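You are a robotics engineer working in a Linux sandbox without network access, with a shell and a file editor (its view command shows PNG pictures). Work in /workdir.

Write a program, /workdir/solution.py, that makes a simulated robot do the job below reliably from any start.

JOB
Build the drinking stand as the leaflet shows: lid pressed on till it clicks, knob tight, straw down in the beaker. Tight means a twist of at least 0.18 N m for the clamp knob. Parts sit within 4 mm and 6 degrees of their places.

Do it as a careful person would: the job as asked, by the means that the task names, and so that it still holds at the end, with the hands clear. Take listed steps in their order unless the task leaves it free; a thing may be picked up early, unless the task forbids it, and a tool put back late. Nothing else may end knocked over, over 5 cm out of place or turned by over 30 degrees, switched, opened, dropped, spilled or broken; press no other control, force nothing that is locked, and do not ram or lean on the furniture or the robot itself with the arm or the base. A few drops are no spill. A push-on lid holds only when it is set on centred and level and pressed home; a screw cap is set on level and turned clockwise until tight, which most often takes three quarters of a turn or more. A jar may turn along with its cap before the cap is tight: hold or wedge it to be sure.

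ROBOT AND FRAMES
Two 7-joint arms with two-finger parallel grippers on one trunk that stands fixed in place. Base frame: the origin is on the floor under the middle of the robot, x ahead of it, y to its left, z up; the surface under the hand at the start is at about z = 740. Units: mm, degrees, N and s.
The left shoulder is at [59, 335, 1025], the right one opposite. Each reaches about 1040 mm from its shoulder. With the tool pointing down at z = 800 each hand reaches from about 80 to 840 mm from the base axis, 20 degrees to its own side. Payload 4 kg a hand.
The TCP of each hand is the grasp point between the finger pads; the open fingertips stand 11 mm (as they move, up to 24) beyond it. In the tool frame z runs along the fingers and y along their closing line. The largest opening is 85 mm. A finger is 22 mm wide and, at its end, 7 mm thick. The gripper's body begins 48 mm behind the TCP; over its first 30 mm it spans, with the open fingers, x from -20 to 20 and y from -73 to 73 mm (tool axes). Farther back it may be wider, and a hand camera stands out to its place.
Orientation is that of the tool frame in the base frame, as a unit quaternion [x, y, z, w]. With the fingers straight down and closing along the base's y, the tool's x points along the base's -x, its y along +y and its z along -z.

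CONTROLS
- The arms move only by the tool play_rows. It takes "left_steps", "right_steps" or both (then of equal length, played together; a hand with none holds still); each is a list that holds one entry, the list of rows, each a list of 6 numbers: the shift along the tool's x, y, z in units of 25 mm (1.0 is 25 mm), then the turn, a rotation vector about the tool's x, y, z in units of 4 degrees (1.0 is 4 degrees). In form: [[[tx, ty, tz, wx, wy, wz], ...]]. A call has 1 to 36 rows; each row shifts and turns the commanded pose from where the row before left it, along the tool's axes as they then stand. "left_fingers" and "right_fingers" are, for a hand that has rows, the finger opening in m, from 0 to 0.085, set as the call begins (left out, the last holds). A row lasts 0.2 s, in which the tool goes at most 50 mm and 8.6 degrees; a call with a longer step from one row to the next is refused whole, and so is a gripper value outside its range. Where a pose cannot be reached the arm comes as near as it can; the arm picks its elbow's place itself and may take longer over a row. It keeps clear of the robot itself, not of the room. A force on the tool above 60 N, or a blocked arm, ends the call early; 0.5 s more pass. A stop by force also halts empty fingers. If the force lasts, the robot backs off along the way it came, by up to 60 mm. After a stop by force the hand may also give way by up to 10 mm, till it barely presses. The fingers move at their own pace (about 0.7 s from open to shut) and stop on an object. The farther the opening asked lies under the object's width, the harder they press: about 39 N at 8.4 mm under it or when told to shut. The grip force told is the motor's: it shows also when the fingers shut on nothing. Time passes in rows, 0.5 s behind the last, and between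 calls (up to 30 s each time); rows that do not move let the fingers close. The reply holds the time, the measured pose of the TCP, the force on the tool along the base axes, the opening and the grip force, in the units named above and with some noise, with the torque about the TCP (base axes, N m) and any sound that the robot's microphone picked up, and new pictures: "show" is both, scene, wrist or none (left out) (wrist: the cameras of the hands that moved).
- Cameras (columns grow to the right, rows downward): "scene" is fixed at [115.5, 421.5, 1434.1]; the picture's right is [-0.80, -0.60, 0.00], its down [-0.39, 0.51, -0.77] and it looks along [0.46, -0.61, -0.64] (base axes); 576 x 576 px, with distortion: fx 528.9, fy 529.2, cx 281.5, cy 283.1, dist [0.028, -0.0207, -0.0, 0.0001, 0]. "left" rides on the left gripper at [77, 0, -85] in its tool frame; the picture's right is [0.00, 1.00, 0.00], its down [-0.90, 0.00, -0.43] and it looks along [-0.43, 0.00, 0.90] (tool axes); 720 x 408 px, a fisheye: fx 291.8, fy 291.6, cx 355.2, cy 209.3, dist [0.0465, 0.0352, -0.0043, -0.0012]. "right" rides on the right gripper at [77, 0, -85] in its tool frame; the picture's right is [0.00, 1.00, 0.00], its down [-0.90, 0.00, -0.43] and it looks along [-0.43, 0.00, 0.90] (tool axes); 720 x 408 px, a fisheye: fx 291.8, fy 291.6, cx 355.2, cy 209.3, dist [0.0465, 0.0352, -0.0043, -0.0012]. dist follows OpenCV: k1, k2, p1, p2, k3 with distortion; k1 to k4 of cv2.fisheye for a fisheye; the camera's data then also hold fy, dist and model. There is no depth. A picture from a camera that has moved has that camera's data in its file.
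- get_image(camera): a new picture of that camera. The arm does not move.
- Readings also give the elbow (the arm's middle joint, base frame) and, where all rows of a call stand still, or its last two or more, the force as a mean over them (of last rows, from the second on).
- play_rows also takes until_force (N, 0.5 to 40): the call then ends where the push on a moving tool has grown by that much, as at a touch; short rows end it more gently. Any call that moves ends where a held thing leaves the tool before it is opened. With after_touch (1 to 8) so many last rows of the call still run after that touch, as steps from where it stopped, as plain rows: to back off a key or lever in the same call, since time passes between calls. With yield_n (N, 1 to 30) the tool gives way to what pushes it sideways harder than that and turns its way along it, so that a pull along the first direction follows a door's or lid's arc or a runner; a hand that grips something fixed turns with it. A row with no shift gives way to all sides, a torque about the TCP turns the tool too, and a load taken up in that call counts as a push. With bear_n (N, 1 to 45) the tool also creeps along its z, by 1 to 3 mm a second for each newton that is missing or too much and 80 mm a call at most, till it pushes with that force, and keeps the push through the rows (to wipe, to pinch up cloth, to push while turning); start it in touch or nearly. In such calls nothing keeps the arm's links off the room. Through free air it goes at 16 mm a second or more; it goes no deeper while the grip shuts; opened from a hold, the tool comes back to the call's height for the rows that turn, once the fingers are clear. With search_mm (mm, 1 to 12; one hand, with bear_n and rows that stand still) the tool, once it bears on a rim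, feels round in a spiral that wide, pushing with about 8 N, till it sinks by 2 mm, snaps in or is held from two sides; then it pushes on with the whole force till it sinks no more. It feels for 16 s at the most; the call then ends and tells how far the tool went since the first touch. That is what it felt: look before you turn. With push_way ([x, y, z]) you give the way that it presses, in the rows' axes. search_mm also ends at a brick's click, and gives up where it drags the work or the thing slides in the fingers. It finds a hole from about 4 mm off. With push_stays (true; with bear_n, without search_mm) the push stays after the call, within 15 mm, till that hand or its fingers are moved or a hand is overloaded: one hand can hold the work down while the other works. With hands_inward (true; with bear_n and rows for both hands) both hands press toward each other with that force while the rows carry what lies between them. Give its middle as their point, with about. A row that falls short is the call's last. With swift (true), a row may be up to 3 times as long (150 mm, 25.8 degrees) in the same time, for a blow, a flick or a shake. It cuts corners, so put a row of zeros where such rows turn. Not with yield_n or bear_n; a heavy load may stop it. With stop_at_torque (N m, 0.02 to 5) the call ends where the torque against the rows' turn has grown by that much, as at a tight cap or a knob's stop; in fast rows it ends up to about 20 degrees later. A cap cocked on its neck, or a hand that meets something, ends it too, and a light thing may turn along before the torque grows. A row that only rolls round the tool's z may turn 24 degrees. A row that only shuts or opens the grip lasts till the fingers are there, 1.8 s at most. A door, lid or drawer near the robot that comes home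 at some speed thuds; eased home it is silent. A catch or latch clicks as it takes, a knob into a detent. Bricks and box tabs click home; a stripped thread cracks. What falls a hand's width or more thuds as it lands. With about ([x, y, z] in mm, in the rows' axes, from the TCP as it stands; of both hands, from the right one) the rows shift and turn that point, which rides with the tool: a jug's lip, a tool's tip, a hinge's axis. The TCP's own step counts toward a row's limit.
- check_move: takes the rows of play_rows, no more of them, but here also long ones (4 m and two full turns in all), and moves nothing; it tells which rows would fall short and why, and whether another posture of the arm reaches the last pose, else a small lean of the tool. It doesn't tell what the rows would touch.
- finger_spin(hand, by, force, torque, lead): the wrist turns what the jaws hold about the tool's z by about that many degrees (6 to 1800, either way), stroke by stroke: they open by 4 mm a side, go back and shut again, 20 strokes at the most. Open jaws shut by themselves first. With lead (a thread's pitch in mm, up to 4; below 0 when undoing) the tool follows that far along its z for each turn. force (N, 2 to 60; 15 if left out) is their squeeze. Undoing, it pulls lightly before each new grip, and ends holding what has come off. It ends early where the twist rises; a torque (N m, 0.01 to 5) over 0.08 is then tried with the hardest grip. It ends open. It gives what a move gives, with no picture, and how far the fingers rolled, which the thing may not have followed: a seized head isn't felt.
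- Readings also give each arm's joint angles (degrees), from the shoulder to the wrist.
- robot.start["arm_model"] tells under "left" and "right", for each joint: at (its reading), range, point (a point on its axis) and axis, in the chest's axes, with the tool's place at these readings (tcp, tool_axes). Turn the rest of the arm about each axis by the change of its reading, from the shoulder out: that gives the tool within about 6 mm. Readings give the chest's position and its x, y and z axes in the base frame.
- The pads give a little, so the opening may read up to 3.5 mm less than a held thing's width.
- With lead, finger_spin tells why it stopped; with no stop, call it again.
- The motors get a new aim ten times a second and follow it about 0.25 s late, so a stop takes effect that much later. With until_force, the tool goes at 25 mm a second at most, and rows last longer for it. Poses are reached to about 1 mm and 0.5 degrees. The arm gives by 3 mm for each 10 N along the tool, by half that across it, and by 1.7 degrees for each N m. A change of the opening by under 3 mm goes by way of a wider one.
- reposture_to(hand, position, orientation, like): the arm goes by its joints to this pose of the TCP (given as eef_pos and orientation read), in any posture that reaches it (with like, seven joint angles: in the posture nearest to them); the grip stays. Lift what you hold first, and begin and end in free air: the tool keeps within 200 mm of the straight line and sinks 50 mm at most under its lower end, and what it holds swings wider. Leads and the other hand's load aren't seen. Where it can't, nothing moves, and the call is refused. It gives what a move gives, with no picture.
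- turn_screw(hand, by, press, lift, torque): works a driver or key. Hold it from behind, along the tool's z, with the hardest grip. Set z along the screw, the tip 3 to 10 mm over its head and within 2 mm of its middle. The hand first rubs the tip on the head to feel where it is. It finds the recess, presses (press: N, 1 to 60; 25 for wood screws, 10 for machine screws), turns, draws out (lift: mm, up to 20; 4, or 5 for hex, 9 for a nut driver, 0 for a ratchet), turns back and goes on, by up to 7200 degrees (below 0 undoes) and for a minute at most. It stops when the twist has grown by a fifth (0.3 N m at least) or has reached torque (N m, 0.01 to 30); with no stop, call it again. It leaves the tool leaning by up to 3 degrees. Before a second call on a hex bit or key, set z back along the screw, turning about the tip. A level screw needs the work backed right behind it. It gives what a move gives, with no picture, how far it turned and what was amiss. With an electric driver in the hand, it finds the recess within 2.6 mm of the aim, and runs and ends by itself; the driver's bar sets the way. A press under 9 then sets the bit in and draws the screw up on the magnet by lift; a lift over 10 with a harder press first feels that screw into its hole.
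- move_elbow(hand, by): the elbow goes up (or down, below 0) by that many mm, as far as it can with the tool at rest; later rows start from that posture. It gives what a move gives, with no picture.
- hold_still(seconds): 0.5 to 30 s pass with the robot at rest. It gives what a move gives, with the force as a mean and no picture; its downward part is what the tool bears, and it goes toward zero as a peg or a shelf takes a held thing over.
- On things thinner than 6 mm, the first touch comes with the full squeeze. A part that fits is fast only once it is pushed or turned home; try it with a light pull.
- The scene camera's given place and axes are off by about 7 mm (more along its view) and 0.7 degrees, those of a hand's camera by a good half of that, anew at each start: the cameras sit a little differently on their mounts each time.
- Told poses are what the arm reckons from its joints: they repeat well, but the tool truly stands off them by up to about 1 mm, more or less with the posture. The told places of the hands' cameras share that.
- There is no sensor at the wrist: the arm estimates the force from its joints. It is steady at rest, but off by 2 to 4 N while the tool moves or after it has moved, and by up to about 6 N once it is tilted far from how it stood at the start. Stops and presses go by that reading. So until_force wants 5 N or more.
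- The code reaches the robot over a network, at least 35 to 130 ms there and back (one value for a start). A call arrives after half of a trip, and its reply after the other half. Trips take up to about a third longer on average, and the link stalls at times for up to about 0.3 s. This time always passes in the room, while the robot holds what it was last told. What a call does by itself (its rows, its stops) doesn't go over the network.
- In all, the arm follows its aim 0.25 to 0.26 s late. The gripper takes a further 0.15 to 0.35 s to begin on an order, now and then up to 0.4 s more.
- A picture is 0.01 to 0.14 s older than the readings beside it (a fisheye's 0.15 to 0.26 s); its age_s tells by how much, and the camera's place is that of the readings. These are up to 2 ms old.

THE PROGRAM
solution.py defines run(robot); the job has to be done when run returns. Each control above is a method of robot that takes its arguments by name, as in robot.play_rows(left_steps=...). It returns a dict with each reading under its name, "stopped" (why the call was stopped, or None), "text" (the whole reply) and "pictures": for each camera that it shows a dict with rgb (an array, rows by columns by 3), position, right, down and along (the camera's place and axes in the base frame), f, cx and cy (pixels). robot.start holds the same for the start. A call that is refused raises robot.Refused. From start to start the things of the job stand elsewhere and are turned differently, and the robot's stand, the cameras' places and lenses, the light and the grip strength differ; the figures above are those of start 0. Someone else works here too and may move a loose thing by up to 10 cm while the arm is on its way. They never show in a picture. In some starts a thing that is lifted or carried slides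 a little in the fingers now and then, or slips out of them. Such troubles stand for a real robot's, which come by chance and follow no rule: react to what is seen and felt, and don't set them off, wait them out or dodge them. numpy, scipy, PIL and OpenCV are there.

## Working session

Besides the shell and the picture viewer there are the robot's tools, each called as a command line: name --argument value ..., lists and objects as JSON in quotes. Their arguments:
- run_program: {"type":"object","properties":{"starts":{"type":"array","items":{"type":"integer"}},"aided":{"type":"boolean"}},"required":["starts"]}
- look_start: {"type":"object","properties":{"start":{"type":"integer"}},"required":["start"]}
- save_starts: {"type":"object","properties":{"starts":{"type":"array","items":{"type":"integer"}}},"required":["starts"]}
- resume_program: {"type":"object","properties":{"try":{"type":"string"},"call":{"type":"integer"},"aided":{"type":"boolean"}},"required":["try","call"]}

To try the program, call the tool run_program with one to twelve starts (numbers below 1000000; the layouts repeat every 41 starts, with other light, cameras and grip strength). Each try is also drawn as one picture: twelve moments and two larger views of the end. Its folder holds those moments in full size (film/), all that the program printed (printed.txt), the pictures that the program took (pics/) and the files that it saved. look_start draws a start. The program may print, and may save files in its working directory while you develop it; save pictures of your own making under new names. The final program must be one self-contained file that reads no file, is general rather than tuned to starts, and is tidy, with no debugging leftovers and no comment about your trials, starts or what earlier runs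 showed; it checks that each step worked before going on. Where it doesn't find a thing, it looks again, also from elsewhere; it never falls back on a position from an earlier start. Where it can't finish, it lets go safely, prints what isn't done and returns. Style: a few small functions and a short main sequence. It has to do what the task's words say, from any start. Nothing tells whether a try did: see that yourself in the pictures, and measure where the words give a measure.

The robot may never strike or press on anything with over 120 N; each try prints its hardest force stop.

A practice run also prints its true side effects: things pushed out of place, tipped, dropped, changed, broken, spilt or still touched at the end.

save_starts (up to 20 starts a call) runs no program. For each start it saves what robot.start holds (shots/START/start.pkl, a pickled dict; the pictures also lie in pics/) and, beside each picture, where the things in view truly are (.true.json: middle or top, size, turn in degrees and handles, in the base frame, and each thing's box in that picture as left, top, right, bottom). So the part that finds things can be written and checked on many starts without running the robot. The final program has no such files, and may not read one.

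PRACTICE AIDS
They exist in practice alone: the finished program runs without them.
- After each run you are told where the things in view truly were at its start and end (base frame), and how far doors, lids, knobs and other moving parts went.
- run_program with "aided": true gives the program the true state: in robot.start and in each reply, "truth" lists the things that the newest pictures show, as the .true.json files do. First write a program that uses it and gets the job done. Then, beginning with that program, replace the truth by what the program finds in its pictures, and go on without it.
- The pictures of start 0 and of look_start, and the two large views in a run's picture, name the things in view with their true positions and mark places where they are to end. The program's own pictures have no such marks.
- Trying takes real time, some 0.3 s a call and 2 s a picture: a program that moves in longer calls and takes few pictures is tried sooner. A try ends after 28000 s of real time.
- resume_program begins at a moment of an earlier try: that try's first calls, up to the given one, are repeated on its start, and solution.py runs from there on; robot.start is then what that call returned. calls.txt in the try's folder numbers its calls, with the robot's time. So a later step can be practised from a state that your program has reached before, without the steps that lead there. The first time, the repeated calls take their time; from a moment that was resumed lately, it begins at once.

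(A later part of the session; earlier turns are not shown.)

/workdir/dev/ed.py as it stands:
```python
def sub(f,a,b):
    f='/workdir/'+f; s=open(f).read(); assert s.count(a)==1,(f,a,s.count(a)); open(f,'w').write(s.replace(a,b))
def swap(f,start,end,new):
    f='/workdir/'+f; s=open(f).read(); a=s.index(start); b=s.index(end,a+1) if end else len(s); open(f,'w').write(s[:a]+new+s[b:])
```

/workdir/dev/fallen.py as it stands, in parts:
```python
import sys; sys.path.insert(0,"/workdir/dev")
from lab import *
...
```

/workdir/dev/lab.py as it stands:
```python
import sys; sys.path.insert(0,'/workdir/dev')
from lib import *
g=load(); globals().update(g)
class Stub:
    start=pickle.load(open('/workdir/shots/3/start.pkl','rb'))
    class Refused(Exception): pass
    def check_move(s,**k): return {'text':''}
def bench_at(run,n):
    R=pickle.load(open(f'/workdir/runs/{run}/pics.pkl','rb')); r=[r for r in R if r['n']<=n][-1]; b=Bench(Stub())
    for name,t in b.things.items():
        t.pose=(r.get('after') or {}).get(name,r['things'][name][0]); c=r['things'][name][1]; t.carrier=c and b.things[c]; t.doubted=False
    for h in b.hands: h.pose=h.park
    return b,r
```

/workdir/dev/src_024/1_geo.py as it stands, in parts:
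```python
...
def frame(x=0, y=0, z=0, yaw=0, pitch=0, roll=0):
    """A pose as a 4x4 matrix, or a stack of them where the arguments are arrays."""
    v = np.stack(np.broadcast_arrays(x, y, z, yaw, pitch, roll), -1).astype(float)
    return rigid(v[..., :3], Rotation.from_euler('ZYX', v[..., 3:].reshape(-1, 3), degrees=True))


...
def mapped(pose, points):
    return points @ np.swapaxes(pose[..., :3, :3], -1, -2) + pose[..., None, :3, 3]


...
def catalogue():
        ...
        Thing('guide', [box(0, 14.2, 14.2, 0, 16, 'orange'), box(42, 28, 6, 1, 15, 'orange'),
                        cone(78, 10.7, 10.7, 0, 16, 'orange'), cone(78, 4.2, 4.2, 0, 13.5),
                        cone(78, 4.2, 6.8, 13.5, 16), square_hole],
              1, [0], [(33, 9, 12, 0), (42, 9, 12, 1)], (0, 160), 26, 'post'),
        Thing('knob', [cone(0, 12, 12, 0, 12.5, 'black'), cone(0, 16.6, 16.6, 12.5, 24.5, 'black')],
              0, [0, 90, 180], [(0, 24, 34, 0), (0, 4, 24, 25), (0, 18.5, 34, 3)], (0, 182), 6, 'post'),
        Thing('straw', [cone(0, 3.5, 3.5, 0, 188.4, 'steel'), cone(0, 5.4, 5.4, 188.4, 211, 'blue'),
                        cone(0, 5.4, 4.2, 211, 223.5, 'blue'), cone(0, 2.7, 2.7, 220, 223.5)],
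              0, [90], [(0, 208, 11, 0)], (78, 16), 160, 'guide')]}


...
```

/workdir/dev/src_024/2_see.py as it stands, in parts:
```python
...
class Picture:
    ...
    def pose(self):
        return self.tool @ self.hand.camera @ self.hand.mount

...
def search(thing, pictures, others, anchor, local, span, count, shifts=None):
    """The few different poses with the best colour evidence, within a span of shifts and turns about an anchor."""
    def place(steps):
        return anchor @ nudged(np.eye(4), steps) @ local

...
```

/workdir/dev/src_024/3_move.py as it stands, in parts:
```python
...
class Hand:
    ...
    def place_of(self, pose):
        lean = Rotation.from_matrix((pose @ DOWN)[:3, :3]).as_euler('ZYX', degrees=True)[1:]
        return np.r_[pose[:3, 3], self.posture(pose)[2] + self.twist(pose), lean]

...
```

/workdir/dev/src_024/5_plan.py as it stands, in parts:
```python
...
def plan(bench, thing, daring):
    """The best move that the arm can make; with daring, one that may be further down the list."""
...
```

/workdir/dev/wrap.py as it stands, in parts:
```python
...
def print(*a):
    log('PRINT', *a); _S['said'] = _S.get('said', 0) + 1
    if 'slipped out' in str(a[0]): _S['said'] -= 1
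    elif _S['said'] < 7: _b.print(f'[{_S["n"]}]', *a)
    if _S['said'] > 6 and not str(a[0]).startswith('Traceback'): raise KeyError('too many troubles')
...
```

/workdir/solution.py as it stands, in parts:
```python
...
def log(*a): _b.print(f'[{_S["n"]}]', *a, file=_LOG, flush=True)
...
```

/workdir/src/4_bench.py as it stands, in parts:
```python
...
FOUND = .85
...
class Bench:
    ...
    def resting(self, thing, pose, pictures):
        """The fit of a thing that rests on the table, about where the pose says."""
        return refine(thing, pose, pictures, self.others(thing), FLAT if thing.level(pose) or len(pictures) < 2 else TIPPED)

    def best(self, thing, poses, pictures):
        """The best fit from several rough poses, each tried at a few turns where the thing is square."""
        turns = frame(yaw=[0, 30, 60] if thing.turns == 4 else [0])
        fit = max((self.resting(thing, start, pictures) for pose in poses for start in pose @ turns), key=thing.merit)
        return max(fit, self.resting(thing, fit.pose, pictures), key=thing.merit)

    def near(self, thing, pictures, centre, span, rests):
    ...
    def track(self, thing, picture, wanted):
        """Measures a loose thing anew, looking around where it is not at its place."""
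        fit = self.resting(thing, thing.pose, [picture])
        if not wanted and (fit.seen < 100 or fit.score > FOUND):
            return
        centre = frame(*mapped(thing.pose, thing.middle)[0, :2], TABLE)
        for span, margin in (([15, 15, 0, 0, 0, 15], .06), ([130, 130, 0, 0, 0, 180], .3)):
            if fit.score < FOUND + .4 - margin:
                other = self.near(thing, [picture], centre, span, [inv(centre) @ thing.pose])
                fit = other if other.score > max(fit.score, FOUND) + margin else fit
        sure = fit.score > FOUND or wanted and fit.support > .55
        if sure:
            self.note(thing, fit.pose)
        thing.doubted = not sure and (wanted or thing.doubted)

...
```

```bash
cd /workdir && python3 - <<'P'
import sys; sys.path.insert(0,'/workdir/dev')
from ed import *
sub('src/4_bench.py','''        """The best fit from several rough poses, each tried at a few turns where the thing is square."""
        turns = frame(yaw=[0, 30, 60] if thing.turns == 4 else [0])
        fit = max((self.resting(thing, start, pictures) for pose in poses for start in pose @ turns), key=thing.merit)
        return max(fit, self.resting(thing, fit.pose, pictures), key=thing.merit)
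''','''        """The best fit from rough poses; a square thing is tried at a few turns, a lying one end for end as well."""
        turns = frame(yaw=[0, 30, 60] if thing.turns == 4 else [0])
        fit = max((self.resting(thing, start, pictures) for pose in poses for start in pose @ turns), key=thing.merit)
        starts, middle = [fit.pose], frame(*mapped(fit.pose, thing.middle)[0])
        if thing.fell is not None and abs(fit.pose[2, 2]) < .3:
            starts += list(middle @ frame(yaw=180) @ inv(middle) @ fit.pose @ frame(z=np.arange(-15, 16, 5)))
        return max(fit, *(self.resting(thing, start, pictures) for start in starts), key=thing.merit)
''')
P
python3 dev/fallen.py 4 025_start50 2>&1 | tail;  dev/L 025_start49 796 880 "  at |reposture" 150 | grep -E "straw|base|leaflet"; python3 dev/show.py 025_start49 826,830,834
```

```text
025_start50 post [578.0, -496.0, 751.0] 93  | BAD 14mm 82d m0.87 s0.44 | ok  1mm 92d m1.12 s0.60 | ok  1mm 92d m1.03 s0.65 | BAD 244mm 92d m0.87 s0.35 8s
[796] LANDED straw ([670.0, -113.0, 745.0], 89)
[796] PRINT Trouble: the straw slipped out.
[822] find leaflet None [783.9 51.1 870.5] [-0.9 0.2 0.5] 0.99/0.36 1.09/0.43 1.09/0.44 n484
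[822] find base None [560.3 10.9 740. ] [0. 0. 1.] 1.10/0.68 n1695
[822] find straw None [ 645.3 -220.8 742.7] [0.2 1. 0. ] 0.29/0.12 0.27/0.12 0.29/0.14 0.29/0.15 0.27/0.12 n158
[834] find straw None [ 645.6 -221.7 742.9] [0.2 1. 0. ] 0.23/0.10 0.23/0.09 0.24/0.11 0.25/0.13 0.24/0.13 n265
[837] PRINT Trouble: no way to bring the straw to the stand.
[862] find leaflet None [784.4 50. 870.5] [-0.9 0.2 0.5] 1.05/0.43 n535
[862] find base None [560.6 10.1 740. ] [0. 0. 1.] 1.12/0.67 n1596
[862] find straw None [ 644.7 -220.7 743.7] [0.2 1. 0. ] 0.15/0.11 0.15/0.12 0.09/0.07 0.15/0.12 0.14/0.11 n147
[874] find straw None [ 645. -221.7 745.9] [ 0.2 1. -0. ] 0.19/0.09 0.19/0.09 0.19/0.09 0.23/0.12 0.19/0.09 n229
[877] PRINT Trouble: no way to bring the straw to the stand.
```

View /tmp/m.png

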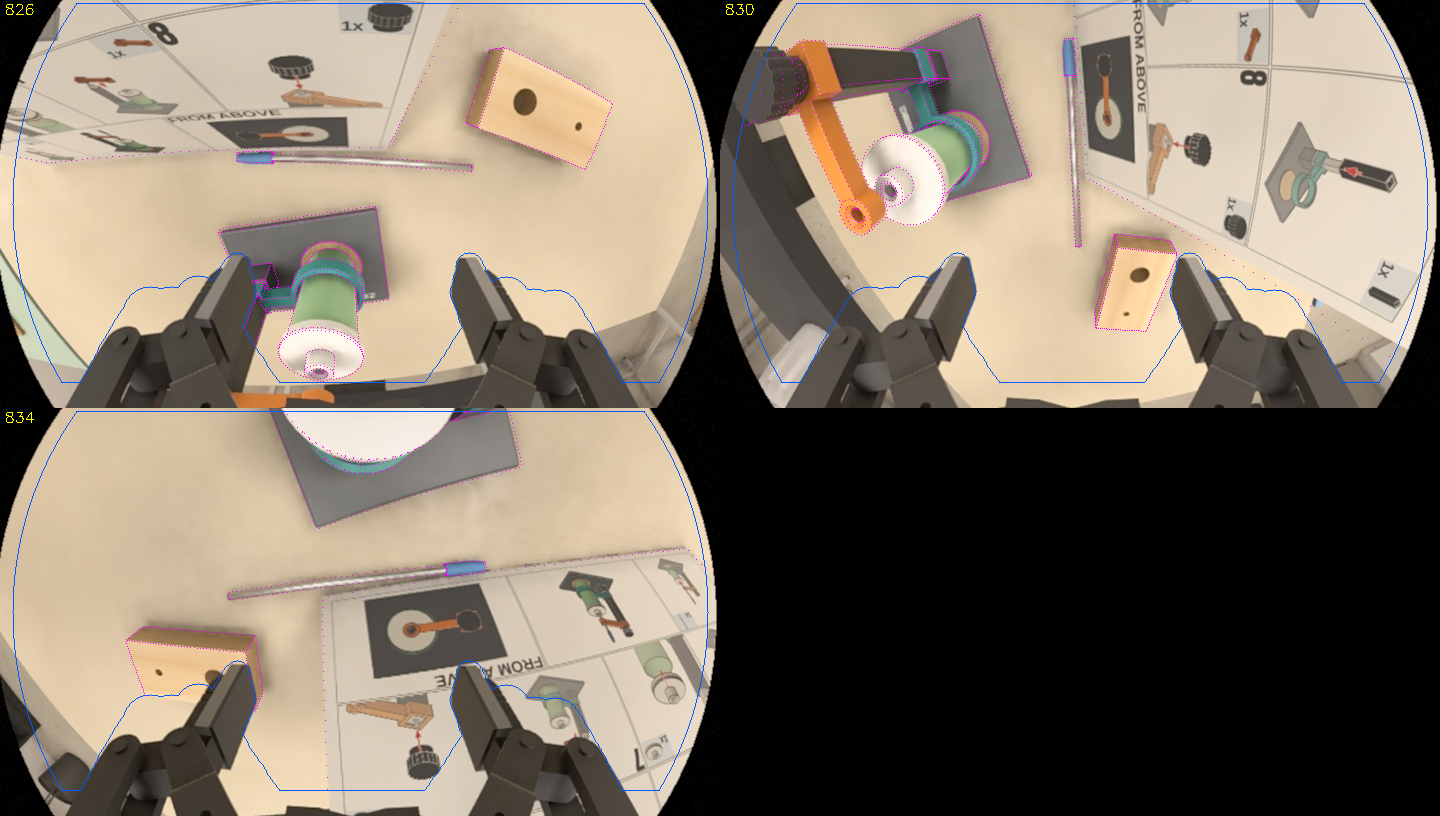

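```bash
cd /workdir && python3 - <<'P'
import sys; sys.path.insert(0,'/workdir/dev')
from ed import *
sub('src/1_geo.py',"0, [90], [(0, 208, 11, 0)], (78, 16)","0, [90], [(0, 208, 11, 0), (0, 110, 7, 70), (0, 25, 7, 80)], (78, 16)")
P
cat > /tmp/t.py <<'P'
import sys; sys.path.insert(0,'/workdir/dev')
from lab import *
b,r=bench_at('025_start49',870)
t=b.things['straw']; print(t.pose)
for d in (0,4,8):
    t0=time.time()
    try:
        m=plan(b,t,d); print(m.cost,m.hand.side,m.width,m.onto,m.hand.place_of(t.pose@m.grasp),m.hand.place_of(m.place()@m.grasp),m.grasp[:3,3],time.time()-t0)
    except Trouble as e: print(e)
P
python3 /tmp/t.py; dev/L 025_start53 0 330 "  at |find|reposture" 150 | tail -75
```

```text
[[   0.82    0.52    0.22  644.69]
 [  -0.18   -0.12    0.98 -220.73]
 [   0.53   -0.85    0.    743.73]
 [   0.      0.      0.      1.  ]]
181.2384272447553 right 7 None [ 651.06 -187.89  766.97 -103.41  -19.94    2.44] [ 397.74 -394.35  768.63 -140.47  -20.      0.  ] [ 11.62 -20.12  33.46] 18.47442388534546
184.26807539118485 right 7 None [ 650.11 -191.94  768.08 -102.98   -9.95    2.33] [ 409.05  148.01  769.75 -139.08  -10.      0.  ] [ 12.17 -21.09  29.29] 18.590219736099243
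186.82893042339467 right 7 None [ 651.06 -187.89  766.97 -103.41  -19.94    2.44] [ 414.09 -358.86  768.63  -69.1   -20.      0.  ] [ 11.62 -20.12  33.46] 19.63377594947815
[154] see post held 0.86/0.51 1.00/0.60 1.13/0.66 1.11/0.64 0.96/0.52 n99 ERR [-1. 0.8 -7.5] yaw 0.4 slid 2.7
[154] see base 0.66/0.57 0.37/0.19 0.26/0.06 0.55/0.12 0.62/0.15 n56 ERR [ 4. -0.8 -0. ] yaw -9.5 
[157] see post held 1.07/0.54 1.27/0.69 1.27/0.69 1.25/0.67 1.12/0.56 n99 ERR [-0.4 1.9 -7.3] yaw 0.0 tilt1 slid 0.2
[157] see base 0.90/0.55 0.55/0.16 0.57/0.14 0.51/0.05 0.77/0.25 n57 ERR [ 3.7 -0.7 -0. ] yaw -8.8 
[159] play_rows right [619.5 37.9 916.9] op 16.1 F [0.4, 0.0, 2.1] TOUCH []
[159] lower post 18.3
[162] see post held 0.99/0.53 1.18/0.64 1.26/0.73 1.01/0.54 0.92/0.47 n99 ERR [-0.4 1.6 -7.9] yaw 0.1 slid 0.8
[162] see base 0.86/0.51 0.30/0.13 0.38/0.23 0.72/0.16 0.54/0.32 n55 ERR [ 2.3 -0.8 -0. ] yaw -5.8 
[165] see post held 1.00/0.51 1.29/0.73 1.29/0.73 1.02/0.53 0.95/0.47 n99 ERR [ 0.2 2. -6.8] yaw 0.3 tilt1 slid 0.1
[165] see base 0.68/0.42 0.46/0.09 0.36/0.09 0.64/0.11 0.68/0.16 n48 ERR [ 2.3 -0.8 -0. ] yaw -5.8 
[167] play_rows right [614.4 36.4 916.6] op 16.1 F [0.7, -1.7, 0.8] TOUCH []
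[167] lower post 17.8
[170] see post held 0.93/0.47 1.13/0.60 1.26/0.71 1.03/0.57 0.94/0.48 n99 ERR [ 0.2 1.3 -6.9] yaw 0.4 slid 1.5
[170] see base 0.56/0.44 0.29/0.06 0.53/0.16 0.55/0.19 0.71/0.15 n47 ERR [ 2.3 -0.8 -0. ] yaw -5.8 
[172] play_rows right [613.3 38.2 916.2] op 16.1 F [0.8, -2.0, 0.2] TOUCH []
[172] lower post 18.1
[175] see post held 0.95/0.44 1.14/0.58 1.29/0.72 0.93/0.42 0.97/0.46 n99 ERR [-0.6 1.7 -5.9] yaw 0.5 slid 1.8
[175] see base 0.60/0.37 0.38/0.10 0.56/0.19 0.53/0.17 0.77/0.23 n48 ERR [ 2.3 -0.8 -0. ] yaw -5.8 
[177] play_rows right [614.3 39.8 916.1] op 16.1 F [0.3, -0.9, 1.8] TOUCH []
[177] lower post 19.3
[180] see post held 0.91/0.43 1.16/0.61 1.26/0.71 0.99/0.51 0.95/0.46 n99 ERR [-0.6 1.5 -8. ] yaw 0.9 slid 1.8
[180] see base 0.41/0.34 0.53/0.15 0.56/0.10 0.52/0.14 0.71/0.18 n47 ERR [ 2.3 -0.8 -0. ] yaw -5.8 
[182] play_rows right [612.9 38.3 915.9] op 16.1 F [1.6, -1.2, 2.7] TOUCH []
[182] lower post 18.0
[185] see post held 0.89/0.46 1.19/0.66 1.24/0.70 0.93/0.48 0.95/0.49 n99 ERR [-0.4 1.8 -6.9] yaw 0.9 slid 0.4
[185] see base 0.74/0.50 0.37/0.09 0.39/0.11 0.72/0.20 0.23/0.07 n48 ERR [ 2.3 -0.8 -0. ] yaw -5.8 
[187] play_rows right [613.7 39.8 915.6] op 16.1 F [0.5, -0.6, 1.5] TOUCH []
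[187] lower post 17.9
[190] see post held 0.92/0.46 1.15/0.60 1.25/0.69 0.94/0.47 0.97/0.49 n99 ERR [-0.6 1.1 -7.7] yaw 1.6 tilt1 slid 2.1
[190] see base 0.83/0.57 0.60/0.09 0.61/0.13 0.66/0.13 0.67/0.17 n62 ERR [ 1.5 -1.1 -0. ] yaw -3.9 
[192] play_rows right [615.3 38.9 915.2] op 16.1 F [0.9, 0.2, 1.3] TOUCH []
[192] lower post 17.4
[195] see post held 0.75/0.35 1.13/0.61 1.24/0.72 0.93/0.49 0.94/0.48 n99 ERR [-0.6 1.8 -7.7] yaw 1.0 slid 1.4
[195] see base 0.75/0.42 0.58/0.10 0.60/0.12 0.69/0.16 0.67/0.16 n63 ERR [ 1.5 -1.1 -0. ] yaw -3.9 
[197] play_rows right [615.3 35.9 915.1] op 16.1 F [1.0, -0.7, 2.4] TOUCH []
[197] lower post 18.0
[200] see post held 0.79/0.34 1.25/0.70 1.27/0.71 0.95/0.46 0.98/0.49 n99 ERR [-0.4 2.5 -6.7] yaw 0.7 slid 0.1
[200] see base 1.08/0.67 0.62/0.16 0.63/0.16 n60 ERR [-0.5 -0.7 -0. ] yaw -0.5 
[203] see post held 0.79/0.35 1.22/0.67 1.24/0.69 0.95/0.47 0.96/0.48 n99 ERR [-0.4 2.7 -7.2] yaw 0.5 tilt1 slid 0.1
[203] see base 0.74/0.47 0.39/0.09 0.56/0.11 0.54/0.10 0.69/0.15 n49 ERR [-0.5 -0.7 -0. ] yaw -0.5 
[205] play_rows right [610.6 34.3 915. ] op 16.1 F [0.0, 0.0, 1.0] TOUCH []
[205] lower post 18.0
[208] see post held 0.70/0.32 1.10/0.60 1.22/0.70 0.89/0.45 0.91/0.47 n99 ERR [-0.3 2.7 -7.1] yaw 0.6 slid 1.3
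[208] see base 0.90/0.65 0.45/0.09 0.56/0.09 0.64/0.14 0.58/0.09 n49 ERR [-1. -0.9 -0. ] yaw -0.4 
[210] play_rows right [606.7 35.7 891.1] op 16.1 F [2.3, 2.7, -5.1] TOUCH []
[210] lower post -5.5
[214] see base 1.08/0.82 0.74/0.37 0.79/0.39 n138 ERR [-0.7 -1. -0. ] yaw 0.1 
[214] seated post True 1.35/0.73 n165 ERR [-0. -0. 0.2] yaw 0.3 rel [ 0.2 -0.2 -0. 0. 0. 0.2]
[218] PLAN ring left cost 48 onto None take [537.3 170.4 767.7 86.7 0. 0. ] put [ 492.2 -129.9 767.7 118.3 0. 0. ]
[222] see ring 1.53/0.79 n267 ERR [ 0.6 -0.2 -0. ] yaw -0.4 
[226] see ring 1.48/0.76 n216 ERR [ 0.5 0.1 -0. ] yaw -0.2 
[231] FORCED DROP ring [491. -0.8 829.5]
[232] play_rows left [485.9 -51. 841.1] op 24.0 F [-1.1, 0.2, 1.8] ['heard: thud']
[233] LANDED ring ([470.0, -15.0, 755.0], 15)
[233] PRINT Trouble: the ring slipped out.
[277] PLAN ring right cost 45 onto post take [478. -27.3 772.9 -65.9 -25.6 -16.9] put [ 609.9 22.8 811.8 -269.9 -30. 0. ]
[281] see ring 1.56/0.83 n326 ERR [-0.2 -1.3 -0.5] yaw -0.2 tilt15 
[285] see ring 1.31/0.64 n299 ERR [-0.1 -1.4 -0.5] yaw -0.1 tilt15 
[292] see ring held 0.91/0.42 0.91/0.42 1.16/0.66 1.16/0.66 0.64/0.19 n218 ERR [ 0.2 0.4 -0.4] yaw 0.2 slid 1.0
[292] see post 1.39/0.72 n107 ERR [0.2 0.4 0.2] yaw 0.1 
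[292] see base 1.32/0.84 n121 ERR [-0.7 -0.3 -0. ] yaw 0.2 
[295] see ring held 0.90/0.41 1.15/0.65 1.15/0.66 1.15/0.65 0.72/0.24 n218 ERR [ 0.7 -0.2 0.3] yaw 0.1 slid 0.1
[295] see post 1.41/0.74 n39 ERR [0.6 0.7 0.2] yaw -0.2 
[295] see base 1.21/0.87 n104 ERR [-0.1 -0.1 -0. ] yaw 0.0 
[297] play_rows right [609.7 23.4 811.2] op 12.1 F [0.2, -0.5, 2.5] TOUCH []
[297] lower ring -0.4
[301] see base 1.07/0.58 0.45/0.10 1.07/0.59 1.07/0.58 n288 ERR [-0.5 0.6 -0. ] yaw 0.1 
[301] seated ring True 1.44/0.74 n307 ERR [-0.5 0.4 2. ] yaw -0.4 tilt3 rel [ 0.5 0.4 0. 0. 0. -0.5]
[305] PLAN spacer left cost 7 onto post take [744.1 181. 830.2 163. 10. -0. ] put [609.2 62. 890.2 89.9 10. 0. ]
[309] see spacer 1.53/0.82 n201 ERR [ 0.3 -0.1 -0. ] yaw -0.6 
[313] see spacer 1.54/0.84 n171 ERR [ 0.6 -0.2 -0. ] yaw -0.6 
[318] FORCED DROP spacer [654.5 144.5 992.7]
[319] play_rows left [ 627.2 103.8 1023.3] op 36.7 F [-0.3, 0.6, 0.7] ['heard: thud']
[320] LANDED spacer ([624.0, 195.0, 752.0], 90)
[320] PRINT Trouble: the spacer slipped out.
```

```bash
cd /workdir && dev/L 025_start53 60 157 "reposture" 170 | grep -E "post|base|at " | tail -32; python3 dev/show.py 025_start53 143,147,154,200
```

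```text
[105] find base None [609.8 60. 740. ] [0. 0. 1.] 1.16/0.66 n2478
[105] find post None [ 680.1 -172.6 751.7] [-0.4 0.9 0.1] 0.27/0.23 0.22/0.15 0.21/0.10 0.68/0.24 0.56/0.16 n929
[108] at right [ 646. -94. 830. -190. 0. 0.] J [ 9. 59. -34. 58. 30. 70. -49.] tw -51
[112] at right [ 646. -94. 831. -105. 0. 0.] J [ 3. 64. -50. 58. 45. 75. 29.] tw 34
[116] at right [645. -93. 831. -20. 0. -0.] J [ 1. 69. -63. 57. 57. 81. 110.] tw 119
[117] find post None [ 680.5 -172.6 752.1] [-0.4 0.9 0.1] 0.27/0.23 0.21/0.14 0.20/0.09 1.16/0.67 0.69/0.24 n1072
[121] PLAN post right cost 54 onto base take [623.6 -44. 778.6 -66.6 -36.9 0.6] put [609.8 41.1 894.9 -90.1 50. -0. ]
[124] at right [605. -8. 829. -67. -37. 0.] J [ 35. 72. -39. 44. 67. 97. 49.] tw 53
[125] see post 1.30/0.67 n172 ERR [ 0.4 -1.9 -0.3] yaw -9.6 tilt87 
[128] at right [625. -45. 778. -66. -37. 1.] J [ 30. 74. -39. 50. 70. 91. 47.] tw 54
[129] see post 1.26/0.67 n160 ERR [ 0.4 -2.8 -0.3] yaw -9.8 tilt87 
[135] at right [610. 40. 952. -90. 50. -0.] J [-17. 70. -78. 75. 30. 46. 52.] tw 51
[136] see post held 1.20/0.65 1.20/0.65 1.23/0.70 1.23/0.70 1.24/0.70 n99 ERR [-0.1 -0.2 -2.3] yaw 0.1 slid 0.3
[136] see base 0.86/0.63 0.44/0.14 0.41/0.09 0.68/0.19 0.54/0.13 n66 ERR [ 1.1 -0.9 -0. ] yaw -3.1 
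[138] at right [613. 40. 932. -93. 50. 0.] J [-18. 69. -75. 79. 31. 40. 49.] tw 46
[139] see post held 1.23/0.67 1.23/0.68 1.26/0.70 1.25/0.69 1.28/0.71 n99 ERR [-0.9 0.1 -2. ] yaw 0.0 slid 0.2
[139] see base 0.68/0.47 0.35/0.14 0.30/0.10 0.59/0.08 0.46/0.06 n58 ERR [ 1.1 -0.9 -0. ] yaw -3.1 
[141] lower post 23.3
[143] at right [614. 39. 930. -93. 50. 0.] J [-18. 70. -75. 79. 31. 40. 49.] tw 47
[144] see post held 1.14/0.59 1.15/0.60 1.26/0.71 1.26/0.70 1.27/0.72 n99 ERR [-0.7 0.5 -4. ] yaw -0.0 tilt1 slid 2.7
[144] see base 0.69/0.50 0.29/0.08 0.49/0.13 0.56/0.17 0.62/0.07 n61 ERR [ 1.1 -0.9 -0. ] yaw -3.1 
[146] lower post 20.7
[148] at right [613. 40. 933. -94. 51. -1.] J [-18. 70. -75. 79. 30. 40. 50.] tw 46
[149] see post held 0.90/0.54 1.01/0.62 1.13/0.71 1.12/0.69 1.13/0.71 n99 ERR [-0.7 1. -5.5] yaw -0.6 tilt1 slid 1.8
[149] see base 0.70/0.54 0.50/0.15 0.30/0.08 0.74/0.20 0.50/0.07 n57 ERR [ 1.1 -0.9 -0. ] yaw -3.1 
[151] lower post 19.3
[153] at right [614. 38. 936. -94. 51. -0.] J [-18. 70. -76. 79. 30. 40. 50.] tw 47
[154] see post held 0.86/0.51 1.00/0.60 1.13/0.66 1.11/0.64 0.96/0.52 n99 ERR [-1. 0.8 -7.5] yaw 0.4 slid 2.7
[154] see base 0.66/0.57 0.37/0.19 0.26/0.06 0.55/0.12 0.62/0.15 n56 ERR [ 4. -0.8 -0. ] yaw -9.5 
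[156] at right [620. 36. 935. -99. 52. 1.] J [-19. 67. -73. 84. 30. 31. 45.] tw 40
[157] see post held 1.07/0.54 1.27/0.69 1.27/0.69 1.25/0.67 1.12/0.56 n99 ERR [-0.4 1.9 -7.3] yaw 0.0 tilt1 slid 0.2
[157] see base 0.90/0.55 0.55/0.16 0.57/0.14 0.51/0.05 0.77/0.25 n57 ERR [ 3.7 -0.7 -0. ] yaw -8.8 
```

View /tmp/m.png

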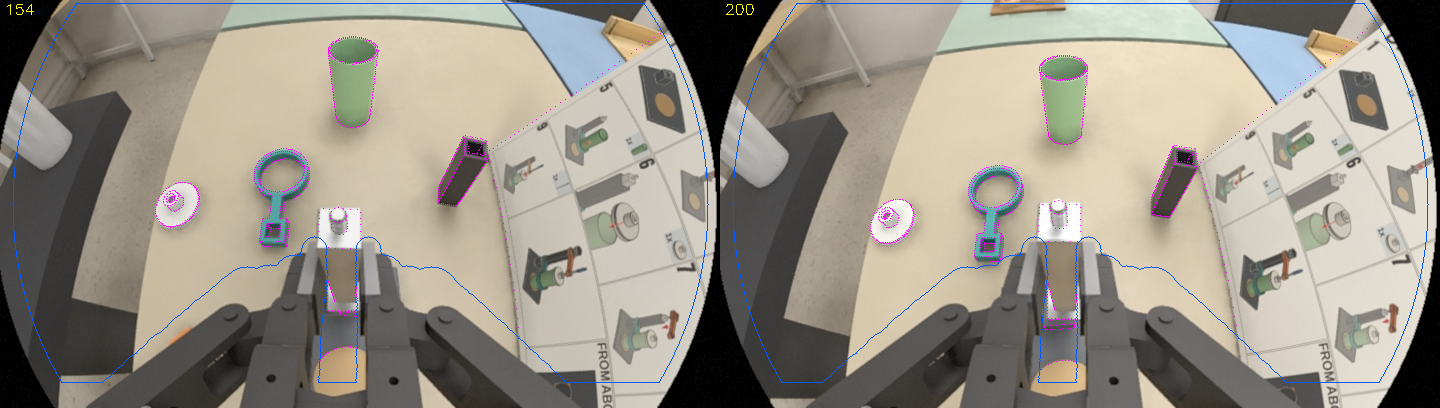

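```bash
cd /workdir && cat > /tmp/t.py <<'P'
import re,glob,numpy as np,collections
D=collections.defaultdict(list)
for f in sorted(glob.glob('runs/02[0345]_*/log.txt')):
    held=None
    for l in open(f):
        m=re.search(r'PLAN (\w+)',l)
        if m: held=m[1]
        m=re.search(r'see (\w+) (held)? +([\d.]+)/([\d.]+).* n(\d+) ERR \[(.*?)\](?: yaw (\S+))?',l)
        if m and not m[2]:
            e=np.array([float(v) for v in m[6].split()]); n=int(m[5])
            D[(m[1],held if m[1]=='base' else '', '<70' if n<70 else '<100' if n<100 else '<150' if n<150 else 'big')].append((np.hypot(*e[:2]),abs(float(m[7] or 0))))
for k in sorted(D):
    if k[0]=='base' or k[2]=='<70':
        a=np.array(D[k]); print(k,len(a),'xy',np.percentile(a[:,0],[50,90,100]).round(1),'yaw',np.percentile(a[:,1],[50,90,100]).round(1))
P
python3 /tmp/t.py
```

```text
(no output)
```

```bash
cd /workdir && ls runs | tail -32 | tr '\n' ' '; grep -m3 "see base" runs/025_start53/log.txt; sed -i 's/ +(\[\\d/ *([\\d/; s/(held)? +/(held)? */; s/n(\\d+) ERR/n(\\d+) +ERR/' /tmp/t.py; python3 /tmp/t.py
```

```text
020_start7 020_start8 021_start10 021_start11 021_start12 021_start9 022_start13 022_start14 022_start15 022_start16 023_start10 023_start11 023_start12 023_start16 023_start17 023_start18 023_start19 023_start9 024_start10 024_start11 024_start41 024_start42 024_start43 024_start44 024_start45 024_start46 024_start47 024_start59 025_start48 025_start49 025_start50 025_start53 [136]   see base  0.86/0.63 0.44/0.14 0.41/0.09 0.68/0.19 0.54/0.13 n66  ERR [ 1.1 -0.9 -0. ] yaw -3.1 
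[139]   see base  0.68/0.47 0.35/0.14 0.30/0.10 0.59/0.08 0.46/0.06 n58  ERR [ 1.1 -0.9 -0. ] yaw -3.1 
[144]   see base  0.69/0.50 0.29/0.08 0.49/0.13 0.56/0.17 0.62/0.07 n61  ERR [ 1.1 -0.9 -0. ] yaw -3.1 
('base', 'beaker', '<100') 1 xy [1.3 1.3 1.3] yaw [0. 0. 0.]
('base', 'beaker', '<150') 16 xy [0.5 0.8 1.3] yaw [0.1 0.2 0.2]
('base', 'beaker', '<70') 15 xy [0.9 2.2 2.3] yaw [0.1 0.2 0.3]
('base', 'beaker', 'big') 49 xy [0.6 1.1 2.2] yaw [0.1 0.2 0.3]
('base', 'guide', '<150') 22 xy [0.7 1.2 1.4] yaw [0.1 0.2 0.3]
('base', 'guide', 'big') 61 xy [0.7 1.4 1.8] yaw [0.1 0.2 0.3]
('base', 'knob', '<150') 15 xy [0.9 1.2 1.8] yaw [0.1 0.2 0.2]
('base', 'knob', 'big') 104 xy [0.7 1.6 2.2] yaw [0.1 0.2 0.3]
('base', 'lid', '<100') 1 xy [0.4 0.4 0.4] yaw [0. 0. 0.]
('base', 'lid', '<150') 13 xy [0.5 0.8 0.9] yaw [0.1 0.1 0.2]
('base', 'lid', 'big') 68 xy [0.5 1.5 2.3] yaw [0.1 0.2 0.3]
('base', 'post', '<150') 2 xy [0.8 1.1 1.2] yaw [0.1 0.1 0.1]
('base', 'post', '<70') 19 xy [1.9 2.7 4.1] yaw [3.9 6.4 9.5]
('base', 'post', 'big') 76 xy [0.7 1.5 2.2] yaw [0.1 0.2 0.3]
('base', 'ring', '<100') 13 xy [0.7 1.2 1.8] yaw [0.1 0.1 0.1]
('base', 'ring', '<150') 19 xy [0.7 1.4 1.9] yaw [0.1 0.1 0.2]
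('base', 'ring', '<70') 7 xy [1.  1.8 1.9] yaw [0.1 0.2 0.2]
('base', 'ring', 'big') 46 xy [0.9 1.5 2.1] yaw [0.1 0.3 0.4]
('base', 'spacer', '<150') 3 xy [0.6 1.2 1.3] yaw [0.  0.1 0.1]
('base', 'spacer', '<70') 4 xy [1.3 2.  2.1] yaw [0.3 0.5 0.6]
('base', 'spacer', 'big') 74 xy [0.7 1.5 1.9] yaw [0.1 0.2 0.5]
('base', 'straw', '<150') 3 xy [ 0.7 10.4 12.8] yaw [ 0.  12.8 16. ]
('base', 'straw', '<70') 8 xy [ 0.5 12.8 12.8] yaw [ 0.2 16.  16. ]
('base', 'straw', 'big') 78 xy [0.9 1.7 2.6] yaw [0.1 0.2 0.4]
('beaker', '', '<70') 8 xy [0.8 1.4 1.5] yaw [0. 0. 0.]
('guide', '', '<70') 4 xy [0.9 0.9 0.9] yaw [0.6 1.1 1.1]
('knob', '', '<70') 36 xy [0.5 1.4 1.9] yaw [0. 0. 0.]
('post', '', '<70') 125 xy [0.8 1.4 2.1] yaw [0.4 0.8 1.2]
('straw', '', '<70') 2 xy [1.3 1.7 1.7] yaw [0. 0. 0.]
```

```bash
cd /workdir && grep -E "see base.*yaw -?1[0-9]\." runs/02[0345]_*/log.txt | cut -c1-170
```

```text
runs/023_start10/log.txt:[614]   see base  0.51/0.68 0.60/0.54 0.91/0.60 0.76/0.49 1.01/0.62 n34  ERR [-12.8  -0.7  -0. ] yaw 16.0 
runs/023_start10/log.txt:[617]   see base  0.00/0.00 0.00/0.00 0.00/0.00 0.00/0.00 0.00/0.00 n0  ERR [-12.8  -0.7  -0. ] yaw 16.0 
runs/023_start10/log.txt:[623]   see base  0.77/0.55 0.56/0.39 0.54/0.37 0.48/0.20 0.57/0.23 n143  ERR [-12.8  -0.7  -0. ] yaw 16.0 
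```

```bash
cd /workdir && dev/L 023_start10 600 680 "reposture|find" 170 | head -50; python3 dev/show.py 023_start10 614,617
```

```text
[600] see straw 1.20/0.53 n143 ERR [-0.2 0.3 -0.9] tilt89 
[603] at right [ 503. -390. 769. -233. -19. -8.] J [-38. 52. -32. 95. 9. 49. -45.] tw -65
[604] see straw 1.14/0.48 1.06/0.41 1.06/0.41 n139 ERR [-1. -0.5 -0.9] tilt89 
[610] at right [ 510. -92. 1164. -91. 70. -0.] J [ -46. 69. -106. 91. 19. 51. 51.] tw 65
[611] see straw held 0.84/0.47 0.98/0.56 0.98/0.56 1.00/0.59 0.88/0.50 n116 ERR [ 0.6 3.8 -5.8] tilt1 slid 8.1
[611] see guide 1.10/0.66 n144 ERR [-0.3 -0.5 -0. ] yaw 0.5 
[611] see base 0.46/0.62 0.66/0.49 0.87/0.58 0.79/0.58 1.05/0.58 n38 ERR [ 0.1 -0.1 -0. ] yaw 0.8 
[613] at right [ 508. -93. 1152. -91. 70. -0.] J [ -47. 69. -106. 93. 19. 50. 51.] tw 65
[614] see straw held 0.95/0.50 0.97/0.51 0.96/0.52 0.92/0.47 0.84/0.46 n115 ERR [ 0.3 4.4 -5.9] tilt1 slid 0.5
[614] see guide 0.57/0.38 n104 ERR [-17. -2.1 -0. ] yaw 14.7 
[614] see base 0.51/0.68 0.60/0.54 0.91/0.60 0.76/0.49 1.01/0.62 n34 ERR [-12.8 -0.7 -0. ] yaw 16.0 
[616] at right [ 502. -94. 1151. -91. 70. -0.] J [ -47. 69. -106. 94. 19. 50. 51.] tw 65
[617] see straw held 1.05/0.66 1.02/0.66 1.04/0.66 0.95/0.60 0.87/0.56 n115 ERR [-0.2 4.1 -6.7] tilt1 slid 1.1
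[617] see guide 0.52/0.35 n112 ERR [-15.6 -1.6 -0. ] yaw 16.5 
[617] see base 0.00/0.00 0.00/0.00 0.00/0.00 0.00/0.00 0.00/0.00 n0 ERR [-12.8 -0.7 -0. ] yaw 16.0 
[619] play_rows right [504.7 -92.6 973.8] op 10.8 F [2.8, -1.2, 2.0] TOUCH []
[619] lower straw -5.5
[622] at right [ 504. -154. 996. -90. 70. 1.] J [-54. 85. -96. 102. 27. 48. 63.] tw 70
[623] see base 0.77/0.55 0.56/0.39 0.54/0.37 0.48/0.20 0.57/0.23 n143 ERR [-12.8 -0.7 -0. ] yaw 16.0 
[623] seated straw True 1.07/0.50 n74 ERR [-2.6 0.2 -1.3] tilt1 rel [ 0.3 -0.7 -0. -1.1 0.2 -0. ]
```

View /tmp/m.png

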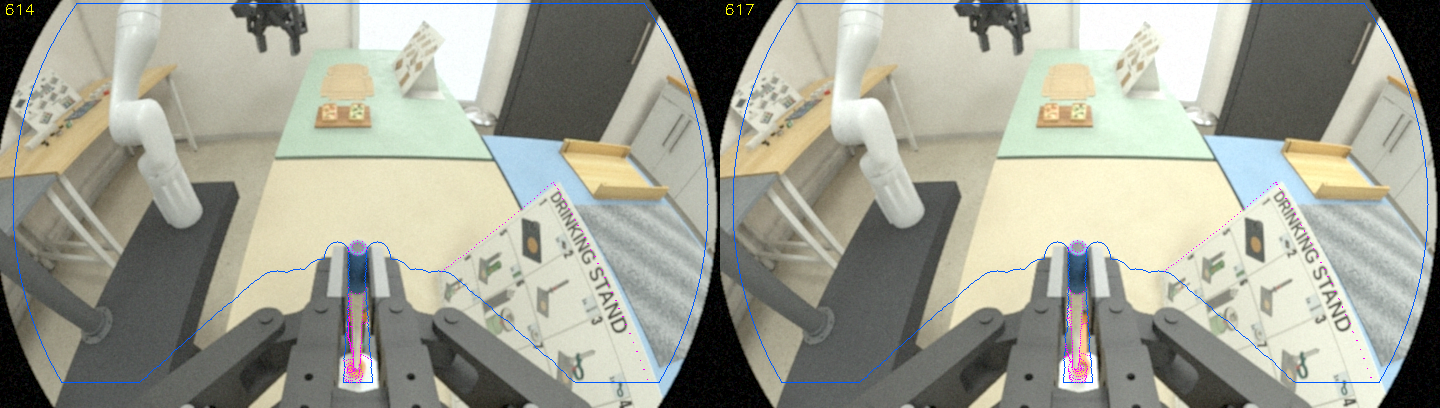

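```bash
cd /workdir && python3 - <<'P'
import sys; sys.path.insert(0,'/workdir/dev')
from ed import *
sub('src/4_bench.py','''        """Measures a loose thing anew, looking around where it is not at its place."""
        fit = self.resting(thing, thing.pose, [picture])
        if not wanted and (fit.seen < 100 or fit.score > FOUND):
            return
''','''        """Measures a loose thing anew unless too little of it shows, looking around where it is not at its place."""
        fit = self.resting(thing, thing.pose, [picture])
        if fit.seen < 100 and not (wanted and thing.grips) or fit.score > FOUND and not wanted:
            return
''')
P
awk 'length>120{print FILENAME":"FNR": "length}' src/*.py
```

```text
src/1_geo.py:146: 129
src/1_geo.py:169: 127
src/1_geo.py:178: 121
src/2_see.py:13: 126
src/2_see.py:33: 121
src/2_see.py:210: 122
src/2_see.py:222: 124
src/2_see.py:225: 125
src/2_see.py:234: 125
src/3_move.py:74: 124
src/3_move.py:96: 122
src/4_bench.py:40: 124
src/4_bench.py:55: 138
src/4_bench.py:61: 121
src/4_bench.py:73: 129
src/4_bench.py:144: 133
src/5_plan.py:19: 122
src/5_plan.py:72: 129
src/5_plan.py:88: 126
src/6_act.py:180: 121
src/6_act.py:181: 129
```

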